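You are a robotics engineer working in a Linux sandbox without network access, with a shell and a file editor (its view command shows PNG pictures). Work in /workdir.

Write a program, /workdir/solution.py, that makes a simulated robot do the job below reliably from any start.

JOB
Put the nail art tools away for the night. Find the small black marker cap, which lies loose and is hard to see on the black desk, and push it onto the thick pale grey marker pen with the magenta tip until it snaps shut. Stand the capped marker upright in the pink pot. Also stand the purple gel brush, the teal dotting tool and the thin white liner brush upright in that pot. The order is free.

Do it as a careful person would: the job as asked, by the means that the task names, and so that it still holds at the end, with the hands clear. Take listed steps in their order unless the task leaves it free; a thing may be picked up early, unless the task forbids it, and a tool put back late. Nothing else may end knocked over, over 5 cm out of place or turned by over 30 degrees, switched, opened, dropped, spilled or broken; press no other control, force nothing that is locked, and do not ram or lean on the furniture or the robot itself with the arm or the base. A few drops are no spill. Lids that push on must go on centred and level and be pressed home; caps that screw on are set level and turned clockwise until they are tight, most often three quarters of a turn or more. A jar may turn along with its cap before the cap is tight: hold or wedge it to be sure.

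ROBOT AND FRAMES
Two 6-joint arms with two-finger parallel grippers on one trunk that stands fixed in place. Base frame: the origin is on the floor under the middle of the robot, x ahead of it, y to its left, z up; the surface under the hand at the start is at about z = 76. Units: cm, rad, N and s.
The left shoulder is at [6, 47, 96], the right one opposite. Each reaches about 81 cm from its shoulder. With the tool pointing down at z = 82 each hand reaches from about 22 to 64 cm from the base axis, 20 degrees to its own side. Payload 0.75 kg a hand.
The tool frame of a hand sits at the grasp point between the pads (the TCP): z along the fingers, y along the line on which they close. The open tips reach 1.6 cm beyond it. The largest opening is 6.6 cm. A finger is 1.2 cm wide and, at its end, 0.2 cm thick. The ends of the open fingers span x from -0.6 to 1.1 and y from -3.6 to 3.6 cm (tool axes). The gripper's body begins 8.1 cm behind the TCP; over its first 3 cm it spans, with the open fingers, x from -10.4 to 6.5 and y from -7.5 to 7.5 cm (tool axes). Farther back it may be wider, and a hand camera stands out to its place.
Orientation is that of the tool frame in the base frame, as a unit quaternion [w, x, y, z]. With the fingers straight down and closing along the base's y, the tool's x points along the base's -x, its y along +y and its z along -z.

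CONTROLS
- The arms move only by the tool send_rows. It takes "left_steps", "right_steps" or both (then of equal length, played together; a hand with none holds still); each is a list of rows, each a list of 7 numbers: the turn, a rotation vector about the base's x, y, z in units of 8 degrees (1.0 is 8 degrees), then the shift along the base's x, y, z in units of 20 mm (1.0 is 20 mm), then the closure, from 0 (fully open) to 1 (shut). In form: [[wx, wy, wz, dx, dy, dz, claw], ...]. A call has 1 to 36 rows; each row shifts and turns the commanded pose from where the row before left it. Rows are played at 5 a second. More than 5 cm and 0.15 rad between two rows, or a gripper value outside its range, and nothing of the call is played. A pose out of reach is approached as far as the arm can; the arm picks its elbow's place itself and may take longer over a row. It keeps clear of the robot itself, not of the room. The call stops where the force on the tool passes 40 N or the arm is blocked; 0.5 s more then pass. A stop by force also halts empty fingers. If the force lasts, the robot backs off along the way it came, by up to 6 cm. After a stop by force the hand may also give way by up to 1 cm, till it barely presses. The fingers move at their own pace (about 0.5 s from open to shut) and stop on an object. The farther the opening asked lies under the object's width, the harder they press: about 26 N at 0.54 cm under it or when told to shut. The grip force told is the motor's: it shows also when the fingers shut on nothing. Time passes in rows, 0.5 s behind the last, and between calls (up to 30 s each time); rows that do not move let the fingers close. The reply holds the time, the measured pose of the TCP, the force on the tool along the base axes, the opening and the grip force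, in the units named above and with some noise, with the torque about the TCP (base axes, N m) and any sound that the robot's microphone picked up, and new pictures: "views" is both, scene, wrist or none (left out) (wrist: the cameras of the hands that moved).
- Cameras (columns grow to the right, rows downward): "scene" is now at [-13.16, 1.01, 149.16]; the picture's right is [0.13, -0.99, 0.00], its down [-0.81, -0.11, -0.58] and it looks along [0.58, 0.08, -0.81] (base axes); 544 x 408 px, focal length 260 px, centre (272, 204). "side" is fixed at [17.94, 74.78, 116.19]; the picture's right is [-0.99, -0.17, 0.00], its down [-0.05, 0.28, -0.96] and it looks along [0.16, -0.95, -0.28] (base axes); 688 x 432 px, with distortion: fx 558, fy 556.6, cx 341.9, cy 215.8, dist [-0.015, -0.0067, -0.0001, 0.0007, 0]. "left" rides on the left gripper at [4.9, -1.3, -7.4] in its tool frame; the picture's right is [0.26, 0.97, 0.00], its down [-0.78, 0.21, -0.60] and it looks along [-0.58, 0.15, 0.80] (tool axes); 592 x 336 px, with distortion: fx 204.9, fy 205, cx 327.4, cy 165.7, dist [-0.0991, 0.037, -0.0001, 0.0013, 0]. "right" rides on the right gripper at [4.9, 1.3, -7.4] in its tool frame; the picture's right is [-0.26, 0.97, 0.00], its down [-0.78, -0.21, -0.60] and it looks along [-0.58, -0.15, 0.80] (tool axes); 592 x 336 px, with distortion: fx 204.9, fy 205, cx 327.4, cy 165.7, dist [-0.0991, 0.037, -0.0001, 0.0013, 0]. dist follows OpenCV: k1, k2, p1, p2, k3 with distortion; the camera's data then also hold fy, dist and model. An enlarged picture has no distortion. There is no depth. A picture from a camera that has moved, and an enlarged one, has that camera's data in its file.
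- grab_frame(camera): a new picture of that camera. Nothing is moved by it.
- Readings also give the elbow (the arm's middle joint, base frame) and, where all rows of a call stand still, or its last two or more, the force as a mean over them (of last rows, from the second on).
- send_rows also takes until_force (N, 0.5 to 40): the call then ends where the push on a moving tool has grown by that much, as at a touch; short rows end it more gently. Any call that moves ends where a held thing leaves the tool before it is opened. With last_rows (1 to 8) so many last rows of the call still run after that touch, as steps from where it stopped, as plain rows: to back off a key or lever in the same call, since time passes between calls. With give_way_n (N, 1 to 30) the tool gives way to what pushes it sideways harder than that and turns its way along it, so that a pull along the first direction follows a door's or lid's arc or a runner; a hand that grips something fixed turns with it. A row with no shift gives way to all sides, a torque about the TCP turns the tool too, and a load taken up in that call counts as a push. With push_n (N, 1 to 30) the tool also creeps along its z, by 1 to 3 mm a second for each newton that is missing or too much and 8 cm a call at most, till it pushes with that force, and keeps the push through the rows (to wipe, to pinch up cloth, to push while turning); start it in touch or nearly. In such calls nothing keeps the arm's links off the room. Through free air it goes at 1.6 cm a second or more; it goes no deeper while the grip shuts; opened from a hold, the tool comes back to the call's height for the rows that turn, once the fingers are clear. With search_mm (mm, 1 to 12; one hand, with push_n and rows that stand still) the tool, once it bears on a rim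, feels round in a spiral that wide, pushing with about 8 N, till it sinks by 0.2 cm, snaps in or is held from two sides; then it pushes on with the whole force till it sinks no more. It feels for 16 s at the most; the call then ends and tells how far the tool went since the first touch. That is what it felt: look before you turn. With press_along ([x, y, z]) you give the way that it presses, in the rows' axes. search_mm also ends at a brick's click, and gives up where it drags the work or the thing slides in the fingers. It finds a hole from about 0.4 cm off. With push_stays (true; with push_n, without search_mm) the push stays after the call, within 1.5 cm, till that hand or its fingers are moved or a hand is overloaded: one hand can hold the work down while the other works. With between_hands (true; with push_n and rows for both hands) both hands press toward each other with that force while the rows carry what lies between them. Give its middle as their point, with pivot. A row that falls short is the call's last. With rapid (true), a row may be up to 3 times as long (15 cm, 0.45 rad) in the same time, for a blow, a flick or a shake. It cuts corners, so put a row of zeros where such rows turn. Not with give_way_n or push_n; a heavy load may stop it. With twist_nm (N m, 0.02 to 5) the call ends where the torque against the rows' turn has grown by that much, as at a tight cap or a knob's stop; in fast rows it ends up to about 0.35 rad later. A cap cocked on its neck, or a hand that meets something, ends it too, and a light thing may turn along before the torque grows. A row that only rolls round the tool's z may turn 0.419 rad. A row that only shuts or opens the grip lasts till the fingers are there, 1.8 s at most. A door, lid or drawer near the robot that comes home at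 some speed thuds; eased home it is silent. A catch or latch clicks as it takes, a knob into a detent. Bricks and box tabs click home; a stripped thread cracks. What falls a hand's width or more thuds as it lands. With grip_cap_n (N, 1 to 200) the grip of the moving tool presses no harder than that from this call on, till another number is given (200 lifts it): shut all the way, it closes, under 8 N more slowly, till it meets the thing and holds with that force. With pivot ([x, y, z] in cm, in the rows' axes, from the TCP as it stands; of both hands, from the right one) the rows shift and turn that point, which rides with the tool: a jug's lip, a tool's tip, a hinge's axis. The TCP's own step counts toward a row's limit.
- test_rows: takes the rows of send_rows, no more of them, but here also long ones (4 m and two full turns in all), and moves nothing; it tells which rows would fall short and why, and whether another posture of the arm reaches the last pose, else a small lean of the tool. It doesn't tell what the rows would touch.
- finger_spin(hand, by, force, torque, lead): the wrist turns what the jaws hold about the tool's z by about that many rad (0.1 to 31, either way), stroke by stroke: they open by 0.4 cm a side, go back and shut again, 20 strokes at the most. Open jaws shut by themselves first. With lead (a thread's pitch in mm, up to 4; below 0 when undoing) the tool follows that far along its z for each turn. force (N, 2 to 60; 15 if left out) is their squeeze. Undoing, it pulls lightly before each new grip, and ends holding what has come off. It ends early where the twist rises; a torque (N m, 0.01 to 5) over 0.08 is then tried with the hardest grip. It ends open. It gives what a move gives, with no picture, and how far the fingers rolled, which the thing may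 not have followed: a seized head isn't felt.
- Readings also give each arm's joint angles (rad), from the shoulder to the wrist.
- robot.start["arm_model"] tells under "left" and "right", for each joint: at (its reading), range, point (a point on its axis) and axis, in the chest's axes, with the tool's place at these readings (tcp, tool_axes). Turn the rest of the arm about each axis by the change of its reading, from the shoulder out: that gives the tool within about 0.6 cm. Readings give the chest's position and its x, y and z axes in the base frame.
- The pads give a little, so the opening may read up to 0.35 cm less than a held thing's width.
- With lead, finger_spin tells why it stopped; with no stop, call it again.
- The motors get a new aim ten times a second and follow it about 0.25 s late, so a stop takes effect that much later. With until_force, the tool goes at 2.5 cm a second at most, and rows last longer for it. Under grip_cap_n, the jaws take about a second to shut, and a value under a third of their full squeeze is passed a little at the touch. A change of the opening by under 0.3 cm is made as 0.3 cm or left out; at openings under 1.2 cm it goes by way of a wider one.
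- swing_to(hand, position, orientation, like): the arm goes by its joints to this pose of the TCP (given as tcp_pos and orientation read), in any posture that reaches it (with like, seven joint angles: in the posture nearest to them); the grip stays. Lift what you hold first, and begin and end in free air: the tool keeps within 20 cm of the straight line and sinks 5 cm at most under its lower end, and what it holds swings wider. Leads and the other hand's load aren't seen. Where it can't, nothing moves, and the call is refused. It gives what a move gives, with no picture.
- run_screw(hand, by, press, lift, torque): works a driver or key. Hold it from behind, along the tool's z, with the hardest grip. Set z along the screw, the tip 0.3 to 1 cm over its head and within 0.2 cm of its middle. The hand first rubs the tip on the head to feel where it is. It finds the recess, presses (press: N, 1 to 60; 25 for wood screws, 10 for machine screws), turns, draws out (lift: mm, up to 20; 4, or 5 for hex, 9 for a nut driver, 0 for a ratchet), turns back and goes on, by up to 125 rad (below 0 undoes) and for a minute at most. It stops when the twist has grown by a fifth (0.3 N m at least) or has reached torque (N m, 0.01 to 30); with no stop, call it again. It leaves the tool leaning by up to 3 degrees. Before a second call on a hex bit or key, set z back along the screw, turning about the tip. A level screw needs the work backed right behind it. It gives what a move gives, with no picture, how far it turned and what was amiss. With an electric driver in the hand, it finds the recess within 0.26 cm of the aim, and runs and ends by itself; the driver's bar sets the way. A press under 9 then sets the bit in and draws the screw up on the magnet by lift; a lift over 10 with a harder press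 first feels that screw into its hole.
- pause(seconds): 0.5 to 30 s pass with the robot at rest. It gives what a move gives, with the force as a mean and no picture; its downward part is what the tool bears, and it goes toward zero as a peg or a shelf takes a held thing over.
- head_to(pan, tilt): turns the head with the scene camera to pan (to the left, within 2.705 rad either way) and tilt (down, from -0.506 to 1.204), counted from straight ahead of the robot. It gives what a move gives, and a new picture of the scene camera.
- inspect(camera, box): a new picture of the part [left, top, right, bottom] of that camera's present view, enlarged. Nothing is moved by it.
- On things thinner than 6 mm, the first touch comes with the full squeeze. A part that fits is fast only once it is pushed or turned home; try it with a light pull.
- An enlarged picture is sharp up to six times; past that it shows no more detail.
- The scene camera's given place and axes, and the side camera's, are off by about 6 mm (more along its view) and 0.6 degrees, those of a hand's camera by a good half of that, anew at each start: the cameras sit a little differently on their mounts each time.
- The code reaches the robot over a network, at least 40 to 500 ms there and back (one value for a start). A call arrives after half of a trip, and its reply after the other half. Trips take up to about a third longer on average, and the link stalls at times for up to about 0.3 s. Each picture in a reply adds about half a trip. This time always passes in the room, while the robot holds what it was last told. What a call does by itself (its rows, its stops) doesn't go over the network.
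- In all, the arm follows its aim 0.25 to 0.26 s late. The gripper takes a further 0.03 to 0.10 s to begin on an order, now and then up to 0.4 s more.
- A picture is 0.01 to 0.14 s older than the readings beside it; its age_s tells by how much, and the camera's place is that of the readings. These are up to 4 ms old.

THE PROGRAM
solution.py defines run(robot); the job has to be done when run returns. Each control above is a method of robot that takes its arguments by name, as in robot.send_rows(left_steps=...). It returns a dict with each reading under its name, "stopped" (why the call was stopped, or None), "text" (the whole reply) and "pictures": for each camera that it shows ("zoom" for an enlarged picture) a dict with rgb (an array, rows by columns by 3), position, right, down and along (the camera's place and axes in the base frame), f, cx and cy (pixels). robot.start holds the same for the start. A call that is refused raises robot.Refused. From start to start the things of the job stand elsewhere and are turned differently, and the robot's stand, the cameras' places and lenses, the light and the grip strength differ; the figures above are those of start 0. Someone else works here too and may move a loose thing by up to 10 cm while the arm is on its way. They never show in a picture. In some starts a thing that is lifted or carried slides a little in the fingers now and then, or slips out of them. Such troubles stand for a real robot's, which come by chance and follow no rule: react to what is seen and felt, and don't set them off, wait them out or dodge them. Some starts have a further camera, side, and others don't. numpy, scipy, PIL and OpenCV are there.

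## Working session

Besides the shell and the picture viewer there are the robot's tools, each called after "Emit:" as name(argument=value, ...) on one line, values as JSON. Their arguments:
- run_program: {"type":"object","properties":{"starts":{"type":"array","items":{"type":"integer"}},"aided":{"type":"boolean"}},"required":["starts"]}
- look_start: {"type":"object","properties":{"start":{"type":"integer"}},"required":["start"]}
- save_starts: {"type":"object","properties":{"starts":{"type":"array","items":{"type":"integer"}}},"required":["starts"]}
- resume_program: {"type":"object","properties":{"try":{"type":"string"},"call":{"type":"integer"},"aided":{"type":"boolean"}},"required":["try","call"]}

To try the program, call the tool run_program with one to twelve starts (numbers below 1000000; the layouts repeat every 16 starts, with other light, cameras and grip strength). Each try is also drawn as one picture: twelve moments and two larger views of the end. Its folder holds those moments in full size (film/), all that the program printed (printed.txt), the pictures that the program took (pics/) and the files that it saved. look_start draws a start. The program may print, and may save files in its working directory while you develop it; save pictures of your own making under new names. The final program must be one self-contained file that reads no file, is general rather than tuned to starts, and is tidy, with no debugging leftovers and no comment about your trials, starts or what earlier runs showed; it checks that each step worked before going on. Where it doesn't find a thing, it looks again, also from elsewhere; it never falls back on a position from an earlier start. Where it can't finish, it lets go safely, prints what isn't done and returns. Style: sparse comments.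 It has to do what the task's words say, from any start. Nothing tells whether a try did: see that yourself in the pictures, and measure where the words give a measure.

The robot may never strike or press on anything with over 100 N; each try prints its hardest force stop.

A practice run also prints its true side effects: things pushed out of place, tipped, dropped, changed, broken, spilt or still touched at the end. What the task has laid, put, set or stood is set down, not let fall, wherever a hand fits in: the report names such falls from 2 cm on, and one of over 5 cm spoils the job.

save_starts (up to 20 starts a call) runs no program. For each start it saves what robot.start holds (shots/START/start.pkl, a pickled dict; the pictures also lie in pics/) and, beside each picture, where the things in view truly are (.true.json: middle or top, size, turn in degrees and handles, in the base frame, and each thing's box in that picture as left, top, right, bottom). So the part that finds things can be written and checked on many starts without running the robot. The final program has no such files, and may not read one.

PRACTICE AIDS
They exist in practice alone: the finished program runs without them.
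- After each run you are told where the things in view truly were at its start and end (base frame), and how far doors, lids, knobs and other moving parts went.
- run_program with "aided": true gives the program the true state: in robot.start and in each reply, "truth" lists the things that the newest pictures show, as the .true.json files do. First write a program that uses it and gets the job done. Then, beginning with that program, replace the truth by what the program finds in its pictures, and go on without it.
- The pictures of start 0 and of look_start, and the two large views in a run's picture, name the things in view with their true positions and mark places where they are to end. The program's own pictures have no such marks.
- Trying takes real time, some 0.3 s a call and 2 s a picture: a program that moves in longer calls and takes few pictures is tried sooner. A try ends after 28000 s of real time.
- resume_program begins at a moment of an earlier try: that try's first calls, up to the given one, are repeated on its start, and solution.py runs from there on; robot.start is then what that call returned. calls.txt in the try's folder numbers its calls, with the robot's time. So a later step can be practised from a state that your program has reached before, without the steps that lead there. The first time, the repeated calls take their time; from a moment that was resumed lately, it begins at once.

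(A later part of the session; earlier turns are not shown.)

```bash
cd /workdir && wc -l dev/p*.py && cat dev/p7_job.py
```

```text
   81 dev/p1_core.py
  542 dev/p2_vision.py
  222 dev/p3_arm.py
   48 dev/p4_cal.py
  200 dev/p5_rig.py
  201 dev/p6_find.py
  481 dev/p7_job.py
   65 dev/pnp.py
   16 dev/probe.py
 1856 total
# ---------------------------------------------------------------- taking and putting down

def pinch(thing, along, rotation, gap=0.0):
    """The tool's pose with the fingertips around a place on a thing and a gap above the desk."""
    position = thing.at(along) - rotation @ (FINGERTIP - 0.25 * Z)
    return position + Z * (gap - tip_height((position, rotation), 2 * thing.radius)), rotation


def tip_height(pose, opening):
    return (pose[0] + hand_shape(round(opening, 1))[:2] @ pose[1].T)[..., 2].min() - DESK


def side_grasp(thing, along, lean, tilt, facing=1):
    """Across a lying thing, the fingers leaning towards its base and tilted about its axis."""
    down = turn(thing.axis * tilt) @ (-Z * np.cos(lean) - thing.axis * np.sin(lean))
    return pinch(thing, along, frame(down, thing.axis * facing))


def top_grasp(thing, azimuth, lean):
    """Over a standing thing, the fingers leaning along an azimuth."""
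    down = heading(azimuth) * np.sin(lean) - Z * np.cos(lean)
    return pinch(thing, 0.45, frame(down, -heading(azimuth)), 0.1)


def ranked(options):
    return sorted((option for option in options if np.isfinite(option[0])), key=lambda option: option[0])


def best(options, trouble):
    """What follows the cost in the cheapest option."""
    options = ranked(options)
    if not options:
        raise Trouble(trouble)
    return options[0][1:]


def pose_cost(arm, poses, opening, beads, least=0.25):
    cost = max(arm.strain(arm.joints(pose)) for pose in poses)
    return cost + crowding(min(hand_gap(pose, opening, beads) for pose in poses), least) if np.isfinite(cost) else cost


AZIMUTHS = np.arange(36) * np.pi / 18
HOVER = 8.5


class Handler(Scout):
    """Takes things from the desk and puts them back."""

    def grasps(self, arm, thing, makeshift=False):
        """Ways for a hand to take a thing, as (cost, function that gives the pose), the best first.

        Makeshift ways are only good for moving it to a better place.
        """
        if thing.axis[2] > 0.7:
            ways = [(2 * (lean - 0.2) ** 2, top_grasp, azimuth, lean) for azimuth in AZIMUTHS[::2] for lean in (0.1, 0.25, 0.4, 0.55)]
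        elif makeshift:
            ways = [(0.06 * (along - 7) ** 2 + 2 * lean ** 2 + 2 * tilt ** 2 - 0.3 * facing, side_grasp, along, lean, tilt, facing)
                    for along, lean, tilt, facing
                    in grid((2.5, 4.5, 7, 9.5) if thing.is_rod else [0.7], span(-0.6, 0.6, 0.3), span(-0.6, 0.6, 0.2), (1, -1))]
        else:
            along, lean = {'marker': (8.2, 0.44), 'cap': (0.5, 0.8)}.get(thing.name, (9.2, 0.38))
            ways = [(25 * tilt ** 2 + 4 * less, side_grasp, along, lean - less, tilt)
                    for less, tilt in grid((0, 0.08, 0.16), span(-0.3, 0.3, 0.05))]
        beads, opening = self.obstacles(skip=[thing]), 2 * thing.radius + 1.4
        ways = [(cost, functools.partial(way, thing, *numbers)) for cost, way, *numbers in ways]
        return ranked((cost + pose_cost(arm, [raised(way(), d) for d in (0, 2.5, 5, 8)], opening, beads, 0), way) for cost, way in ways)

    def track_pot(self, views):
        """Follow the pot; where that fails, lift the hands out of the view with their loads and look again."""
        moved = self.follow_pot(views)
        if np.isinf(moved):
            self.pot.state = 'lost'
            for arm in self.arms_in_turn():
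                self.withdraw(arm)
                self.park(arm)
            self.take_stock()
        return moved

    def mind_pot(self):
        """Follow the pot if the head sees that it has left its place; tell how far it has moved."""
        views = [self.view_of_pot(self.head)]
        return self.track_pot(views) if missing(self.pot, views) else 0

    def expect_room(self, arm, pose):
        moved = self.mind_pot()
        beads = np.concatenate([thing.beads() for thing in self.things.values() if thing is self.pot or thing.state == 'potted'])
        if np.isinf(moved) or moved > 1 and bead_gap(arm.beads(pose, 2.4), beads) < 2:
            raise Trouble('the pot has been moved')

    def approach(self, arm, pose, offset):
        """Go to an offset from a pose, looking before and after whether the pot has been put in the way."""
        self.expect_room(arm, pose)
        self.travel(arm, shifted(pose, offset))
        self.expect_room(arm, pose)

    def take(self, arm, thing, grasp):
        """Pick a thing up from the desk, looking at it twice on the way down."""
        planned, ends = thing.at(thing.body / 2), np.array([0, thing.length])
        self.grip(arm, FULL_OPENING)
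        self.approach(arm, grasp(), Z * 8)
        if not self.locate(thing, [self.look(arm, thing.at(ends), 2.5)], planned, 3) or norm(thing.at(thing.body / 2) - planned) > 2:
            thing.state = 'lost'
            raise Trouble(f'the {thing.name} is not where it was')
        self.grip(arm, 2 * thing.radius + 1.4)
        self.slide(arm, raised(grasp(), 1.6 if thing.is_rod else 2.6), 0.25)
        if not measure(thing, [self.look(arm, thing.at(ends), 1.0)], 0.2):
            thing.state = 'lost'
            raise Trouble(f'the {thing.name} is not under the hand')
        self.slide(arm, grasp(), 0.15, pace=0.6)
        if thing.is_rod or thing.misses:
            touching = raised(grasp(), -0.35 * min(thing.is_rod + thing.misses, 2))
            self.drive(arm, self.line(arm, touching), free=False, pace=0.4)
            self.relax(arm)
        self.grip(arm, 0)
        if arm.opening < 2 * thing.radius - 0.45:
            thing.state, thing.misses = 'lost', thing.misses + 1
            raise Trouble(f'the fingers missed the {thing.name}')
        base, axis = hold_of(arm.pose(), thing.pose)
        arm.load, arm.hold, thing.state = thing, (base * [1, 0, 1], unit(axis * [1, 0, 1])), 'held'
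        self.slide(arm, raised(arm.pose(), 4))

    def onlookers(self, arm, points):
        """Pictures of what a hand is doing, from the other hand and the head."""
        return [self.look(camera, points, 3.5) for camera in (self.other(arm), self.head)]

    def check_hold(self, arm, onlookers=None):
        """Measure how a rod sits in the fingers; tell how far an end of it has shifted."""
        rod, (position, rotation), ends = arm.load, arm.pose(), np.array([0, arm.load.length])
        before = rod.at(ends)
        onlookers = onlookers or self.onlookers(arm, before)
        views = [self.look(arm, before, 2.5)] + onlookers
        base, axis = arm.hold
        along, across = (FINGERTIP - base) @ axis, np.cross(Y, axis)

        def family(x):
            turned = unit(axis + across * x[..., 3:4] + Y * x[..., 4:5])
            middle = base + axis * (along + x[..., :1]) + across * x[..., 1:2] + Y * x[..., 2:3]
            return position + (middle - turned * along) @ rotation.T, turned @ rotation.T

        spread = np.array([0.5, 0.2, 0.1, 0.1, 0.03])
        trials = grid(span(-2.4, 2.4, 0.4), (-0.4, 0, 0.4), [0], span(-0.6, 0.6, 0.04), [0])
        slid = search(rod, views, family, trials, spread / 2, keep=1)[0][1]
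        refine = functools.partial(fit, rod, views, family, spread=spread, reaches=(0.5, 0.25, 0.12, 0.07), drifting=onlookers)
        rival = refine(slid)[1]
        x, share = refine(np.zeros(5))
        if rival > share + 0.05:
            x, share = refine(slid)
        if share > 0.4:
            rod.pose = family(x)
            arm.note_hold()
        return norm(rod.at(ends) - before).max()

    def let_go(self, arm, state):
        thing, arm.load = arm.load, None
        thing.state = state
        self.grip(arm, 2 * thing.radius + 1.0)
        self.slide(arm, backed(arm.pose(), 6), pace=0.8)

    def put_down(self, arm):
        """Set a hand's load down on a free part of the desk that both hands reach."""
        thing, beads, options = arm.load, self.obstacles(arm), []
        if thing.is_rod:
            self.check_hold(arm)
        for place in grid(span(32, 46, 3.5), span(-12, 12, 4)):
            rests = [(abs(swing) + (not thing.is_rod), thing.lying(np.r_[place, np.pi + swing]), -Z) for swing in span(-1.5, 1.5, 0.5)]
            rests += [(0, thing.standing(place), heading(azimuth)) for azimuth in AZIMUTHS[::3] if not thing.is_rod]
            for cost, rest, pointing in rests:
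                pose = tool_pose(arm.hold, rest, pointing)
                pose = raised(pose, max(0.05 - tip_height(pose, arm.opening), 0))
                cost += 0.01 * norm(place - [39, 0]) ** 2 + 5 * crowding(bead_gap(thing.beads(rest), beads) - 0.5)
                options.append((cost + pose_cost(arm, [pose, raised(pose, 4), backed(pose, 6)], 2.4, beads), pose))
        pose, = best(options, f'there is no room to put the {thing.name} down')
        self.approach(arm, pose, Z * 4)
        self.slide(arm, pose, 0.25, pace=0.8)
        self.let_go(arm, 'loose')

    def withdraw(self, arm):
        """Move a hand straight away from what it was working at."""
        pose = arm.pose()
        if arm.load:
            over_pot = self.pot.state == 'lost' or norm((arm.load.base - self.pot.base)[:2]) < self.pot.radius + 1
            rise = max(DESK + (self.pot.length + 1.8 if over_pot else 3) - arm.load.base[2], 2.5 * (arm.load is self.cap))
            if rise > 1:
                self.slide(arm, raised(pose, rise), 0.6)
        else:
            away = backed(pose, np.clip(5 - self.room(arm, arm.q, self.obstacles(arm)), 0, 5))
            if norm(away[0] - pose[0]) > 1 and away[0][2] > pose[0][2] and np.isfinite(arm.strain(arm.joints(away))):
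                self.slide(arm, away)

    def arms_in_turn(self):
        """The arms in the order in which they can leave: an empty one first, and the cap before the marker."""
        return sorted(self.arms, key=lambda arm: (arm.load is not None, arm.load is not self.cap))

    def clear_hands(self):
        """Empty both hands and park them."""
        for arm in self.arms_in_turn():
            self.withdraw(arm)
            if arm.load:
                self.put_down(arm)
            self.park(arm)
            if arm.claw:
                self.grip(arm, FULL_OPENING)

    def bring_nearer(self, thing):
        """Move a thing to where there is more room to work on it."""
        options = [(cost, arm, grasp) for arm in self.arms for cost, grasp in self.grasps(arm, thing, makeshift=True)[:1]]
        if not options:
            thing.state = 'lost'
        arm, grasp = best(options, f'the {thing.name} cannot be reached')
        self.take(arm, thing, grasp)
        raise Trouble(f'the {thing.name} has to be moved first')


# ---------------------------------------------------------------- the job

class Job(Handler):
    """Caps the marker and stands the tools in the pot."""

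    TRIES = 9
    NECK_TOP, PECKS, HARDEST_PUSH = 1.2, 25, 35

    def stands(self, arm, hold):
        """Places where a hand can stand the marker on the desk, as (cost, foot, pointing), the best first."""
        beads, options = self.obstacles(skip=[self.marker]), []
        for foot in grid(span(30, 46, 4), span(-16, 16, 4), [DESK]):
            cost = crowding(bead_gap(self.marker.beads((foot, Z)), beads) - 1.5) + 0.03 * abs(foot[0] - 40)
            for pointing in heading(AZIMUTHS) if np.isfinite(cost) else ():
                pose = tool_pose(hold, (foot, Z), pointing)
                options.append((cost + pose_cost(arm, [pose, raised(pose, 4)], 1.2, beads), foot, pointing))
        return ranked(options)

    def presses(self, arm, hold, seat, beads):
        """Ways for a hand to have the cap home on the marker, as (cost, pointing), the best first."""
        poses = [(tool_pose(hold, seat, pointing), pointing) for pointing in heading(AZIMUTHS)]
        return ranked((pose_cost(arm, [shifted(pose, seat[1] * d) for d in (0, 5)], 2.4, beads), pointing) for pose, pointing in poses)

    def plan_capping(self):
        """Plans of which hand takes the marker, how, where it stands it, and how the other hand takes the cap."""
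        plans, things = [], self.obstacles(skip=[self.marker, self.cap])
        for holder in self.arms:
            presser = self.other(holder)
            picks = self.grasps(presser, self.cap)[:6]
            for grasp_cost, grasp in self.grasps(holder, self.marker)[:1] if picks else ():
                hold = hold_of(grasp(), self.marker.pose)
                grasp_cost += min([5] + [slot[0] / 2 for slot in self.slots(holder, self.marker, hold)[:1]])
                for stand_cost, foot, pointing in self.stands(holder, hold)[:40]:
                    beads = np.r_[things, holder.beads(tool_pose(hold, (foot, Z), pointing), 1.2), self.marker.beads((foot, Z))[:12]]
                    for pick_cost, pick in picks:
                        press = self.presses(presser, hold_of(pick(), self.cap.pose), (foot + Z * self.marker.body, Z), beads)
                        cost = pose_cost(presser, [raised(pick(), d) for d in (0, 4, 8)], 4, beads, 1) + press[0][0] if press else np.inf
                        plans.append((grasp_cost + stand_cost + pick_cost + cost, holder, grasp, foot, pointing, pick))
        return ranked(plans)

    def stand_marker(self, arm, foot, pointing):
        self.approach(arm, tool_pose(arm.hold, (foot, Z), pointing), Z * 3)
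        self.check_hold(arm)
        for _ in range(3):
            pose = tool_pose(arm.hold, (foot - Z * 0.05, Z), pointing)
            if not np.isfinite(pose_cost(arm, [pose], arm.opening, self.obstacles(arm), 0)):
                break
            self.slide(arm, raised(pose, 0.8), 0.3)
            self.slide(arm, pose, 0.2, pace=0.4)
            if self.check_hold(arm) < 0.4:
                return
        raise Trouble('the marker does not stand straight')

    def sight_seat(self, arm):
        """Where the cap has to go, as the camera of the hand that holds it sees the marker standing on the desk."""
        marker = self.marker

        def family(x):
            return marker.base + x, marker.axis

        view = self.look(arm, marker.at(np.array([7, 13])), 1.2)
        lift = Z * np.clip(DESK - marker.base[2], -0.1, 0.4)
        shift, share = fit(marker, [view], family, lift, [0.2, 0.2, 0.05])
        return marker.at(marker.body) + (shift if share > 0.4 else lift)

    def sight_mouth(self, arm, seat):
        """Where the cap has to go, from the gap between its mouth and the neck as both hands see it."""
        points = self.marker.at(np.array([9.5, 12.5]))
        views = [self.look(camera, points, 1.2) for camera in (self.other(arm), arm)]
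        offset = mouth_offset(self.cap, self.marker, arm.pose()[1], views)
        return seat if offset is None else self.cap.base - offset

    def start_cap(self, arm, pointing):
        """Try the cap lightly on the neck until it goes over; return its seat.

        It lands a little short, because the arm gives way outwards as it presses.
        """
        def above(height, aside=0.0):
            return tool_pose(arm.hold, (seat + aside + axis * height, axis), pointing)

        def over():
            return (self.cap.base - seat) @ axis < self.NECK_TOP - 0.25

        seat, axis = self.marker.at(self.marker.body), self.marker.axis
        short = unit((arm.shoulder - seat) * [1, 1, 0]) * 0.22
        self.slide(arm, above(2.6), 0.2)
        seat = self.sight_seat(arm)
        for count in range(self.PECKS):
            scatter = self.rng.normal(size=3) * [1, 1, 0] * min(0.006 * count, 0.1)
            self.slide(arm, above(self.NECK_TOP + 0.7, short + scatter), pace=0.4)
            self.slide(arm, above(self.NECK_TOP + 0.3, short + scatter), 0.1, pace=0.4)
            seat = self.sight_mouth(arm, seat)
            way = above(self.NECK_TOP - 0.05, short + scatter), above(self.NECK_TOP - 0.6, scatter)
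            self.drive(arm, [arm.joints(pose) for pose in way], free=False, pace=0.2)
            if over():
                seat = self.sight_mouth(arm, seat)
                if over():
                    return seat
        raise Trouble('the cap does not go over the neck')

    def press(self, arm, home):
        """Push the cap down, harder and harder and keeping it straight, until it snaps; tell whether it did."""
        axis = self.marker.axis
        for _ in range(20):
            height = (arm.pose()[0] - home[0]) @ axis
            if 'snap' in self.heard or arm.force @ axis > self.HARDEST_PUSH or height < -0.6:
                break
            straighten = arm.joints(shifted(home, axis * height)) - arm.q
            if self.command(arm, [arm.aim + arm.push(-3 * axis) + 0.7 * straighten], pace=0.3, rest=2):
                break
        self.drive(arm, [arm.q])
        return 'snap' in self.heard

    def neck_shows(self):
        """Whether either hand's camera sees the magenta neck of the marker."""
        points = self.marker.at(self.marker.body + span(-0.6, 1.8, 0.1))
        views = [self.look(arm, points, 1.2) for arm in self.arms]
        return any(((view.value('magenta', points) > 0.5) & view.shows(points)).sum() > 2 for view in views)

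    def cap_marker(self):
        """Stand the marker on the desk with one hand and press the cap on with the other. It stays in the first."""
        marker, cap = self.marker, self.cap
        plans = self.plan_capping()
        if not plans:
            self.bring_nearer(max(marker, cap, key=lambda thing: norm(thing.at(thing.body / 2) - [39, 0, DESK])))
        _, holder, grasp, foot, pointing, pick = plans[0]
        presser = self.other(holder)
        self.park(presser)
        self.take(holder, marker, grasp)
        self.stand_marker(holder, foot, pointing)
        self.take(presser, cap, pick)
        seat = marker.at(marker.body), marker.axis
        pointing, = best(self.presses(presser, presser.hold, seat, self.obstacles(presser, [marker])), 'the cap cannot be brought to the marker')
        self.approach(presser, tool_pose(presser.hold, seat, pointing), marker.axis * 5)
        self.heard = ''
        home = tool_pose(presser.hold, (self.start_cap(presser, pointing), marker.axis), pointing)
        snapped = self.press(presser, home)
        if not snapped:
            self.grip(presser, 2.4)
            self.slide(presser, shifted(home, marker.axis * 1.3), 0.15)
            self.grip(presser, 0)
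            snapped = self.press(presser, shifted(home, marker.axis * 0.5))
        if not snapped and self.neck_shows():
            raise Trouble('the cap did not snap on')
        bare = marker.tip, marker.length
        marker.tip, marker.length = 'black', marker.body + cap.length
        self.let_go(presser, 'on')
        if self.neck_shows():
            cap.state, (marker.tip, marker.length) = 'lost', bare
            raise Trouble('the cap is not on the marker')
        self.park(presser)
        return holder

    def slots(self, arm, rod, hold):
        """Ways for a hand to stand a rod in the pot, leaning towards the rim, as (cost, pose), the best first.

        The far side is filled first, so that the hand need not come down among the tips of the others.
        """
        pot, options, opening = self.pot, [], 2 * rod.radius + 1.0
        potted = [other for other in self.rods if other.state == 'potted']
        beads = self.obstacles(skip=[rod, self.cap] + potted)
        company = np.concatenate([other.beads() for other in potted] + [[[0, 0, 0, 1.0]]])
        passed = np.concatenate([company - [0, 0, height, 0] for height in range(7)])
        passed = passed[passed[:, 2] > DESK + pot.length - 2]
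        for outward in heading(AZIMUTHS[::2]):
            butt = pot.at(POT_FLOOR) + outward * 0.75
            axis = unit(pot.at(pot.length) + outward * (POT_MOUTH - rod.radius - 0.3) - butt)
            own = rod.beads((butt, axis))
            cost = 3.5 * (len(potted) < 3) * (1 - outward[0]) + min(2 * np.exp(-bead_gap(own[:8], company) / 0.4), 2.5)
            cost += 3 * np.exp(-bead_gap(own[10:], company))
            for pointing in heading(AZIMUTHS):
                for rise in (0.2, 0.8, 1.4):
                    pose = tool_pose(hold, (butt + Z * rise, axis), pointing)
                    effort = pose_cost(arm, [pose, raised(pose, 4), raised(pose, HOVER), backed(pose, 6)], opening, beads, 0.55)
                    if np.isfinite(effort):
                        gap = hand_gap(pose, opening, passed)
                        options.append((cost + effort + 3 * rise + 4 * np.exp(-gap / 0.6) + 30 * max(0.4 - gap, 0), pose))
                    if np.isfinite(effort) or not np.isfinite(arm.strain(arm.joints(pose))):
                        break
        return ranked(options)

    def fetch(self, rod):
        """Take a rod with the hand that can best stand it in the pot."""
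        options = []
        for arm in self.arms:
            for cost, grasp in self.grasps(arm, rod)[:1]:
                options += [(cost + slot[0], arm, grasp) for slot in self.slots(arm, rod, hold_of(grasp(), rod.pose))[:1]]
        if not options:
            self.bring_nearer(rod)
        arm, grasp = best(options, f'the {rod.name} cannot be reached')
        self.park(self.other(arm))
        self.take(arm, rod, grasp)
        return arm

    def lower_into_pot(self, arm):
        """Bring a rod over the pot and down into it; tell whether both were where they should be."""
        pot, rod = self.pot, arm.load
        pose, = best(self.slots(arm, rod, arm.hold), f'the {arm.name} hand cannot bring the {rod.name} to the pot')
        (butt, axis), pointing, before = arm.carried(pose), pose[1][:, 2], pot.base
        self.park(self.other(arm))
        self.travel(arm, raised(pose, HOVER))
        self.watch_pot(self.other(arm))
        views = self.onlookers(arm, [pot.base, rod.at(rod.length)])
        if max(self.check_hold(arm, views), self.track_pot(views)) > 0.9:
            return False
        pose = tool_pose(arm.hold, (butt + pot.base - before, axis), pointing)
        self.slide(arm, raised(pose, HOVER), 0.25)
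        self.slide(arm, raised(pose, 1.0), 0.25)
        self.slide(arm, pose, 0.25, pace=0.5)
        return self.track_pot([self.view_of_pot(camera) for camera in (self.other(arm), self.head)]) < 1.5

    def stand_in_pot(self, arm):
        rod = arm.load
        for _ in range(5):
            self.withdraw(arm)
            self.mind_pot()
            if self.lower_into_pot(arm):
                break
        else:
            raise Trouble(f'the {rod.name} could not be lined up with the pot')
        self.let_go(arm, 'potted')
        self.park(arm)
        self.grip(arm, FULL_OPENING)
        if rod not in self.review_pot() and not self.look_in_pot(rod):
            if self.locate(rod, [self.survey()]):
                raise Trouble(f'the {rod.name} did not stay in the pot')
            print(f'The {rod.name} was let go inside the pot, but is hidden there.')

    def put_away(self, rod):
        bare = rod.tip == 'magenta'
        for thing in [self.cap] * bare + [rod]:
            self.clear_hands()
            self.take_stock()
            self.find(thing)
        if rod.state != 'potted':
            self.stand_in_pot(self.cap_marker() if bare else self.fetch(rod))

    def work(self):
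        tries = dict.fromkeys(self.rods, 0)
        for _ in range(self.TRIES * len(self.rods)):
            waiting = [rod for rod in self.rods if rod.state != 'potted' and tries[rod] < self.TRIES]
            if not waiting:
                break
            rod = min(waiting, key=lambda rod: tries[rod] // 3)
            tries[rod] += 1
            try:
                if not self.calibrated:
                    self.calibrate()
                self.put_away(rod)
            except (Trouble, self.robot.Refused) as trouble:
                print(f'Setback: {trouble}.')

    def finish(self):
        """Let go of everything, move the hands clear and say what is left to do."""
        for _ in range(3):
            with contextlib.suppress(Trouble, self.robot.Refused):
                self.clear_hands()
        left = ['cap the marker'] * (self.cap.state != 'on')
        left += [f'stand the {rod.name} in the pot' for rod in self.rods if rod.state != 'potted']
        print('Not done: ' + ', '.join(left) + '.' if left else 'The marker is capped and all four tools stand in the pot.')


def run(robot):
    job = Job(robot)
    try:
        job.work()
    finally:
        job.finish()
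```

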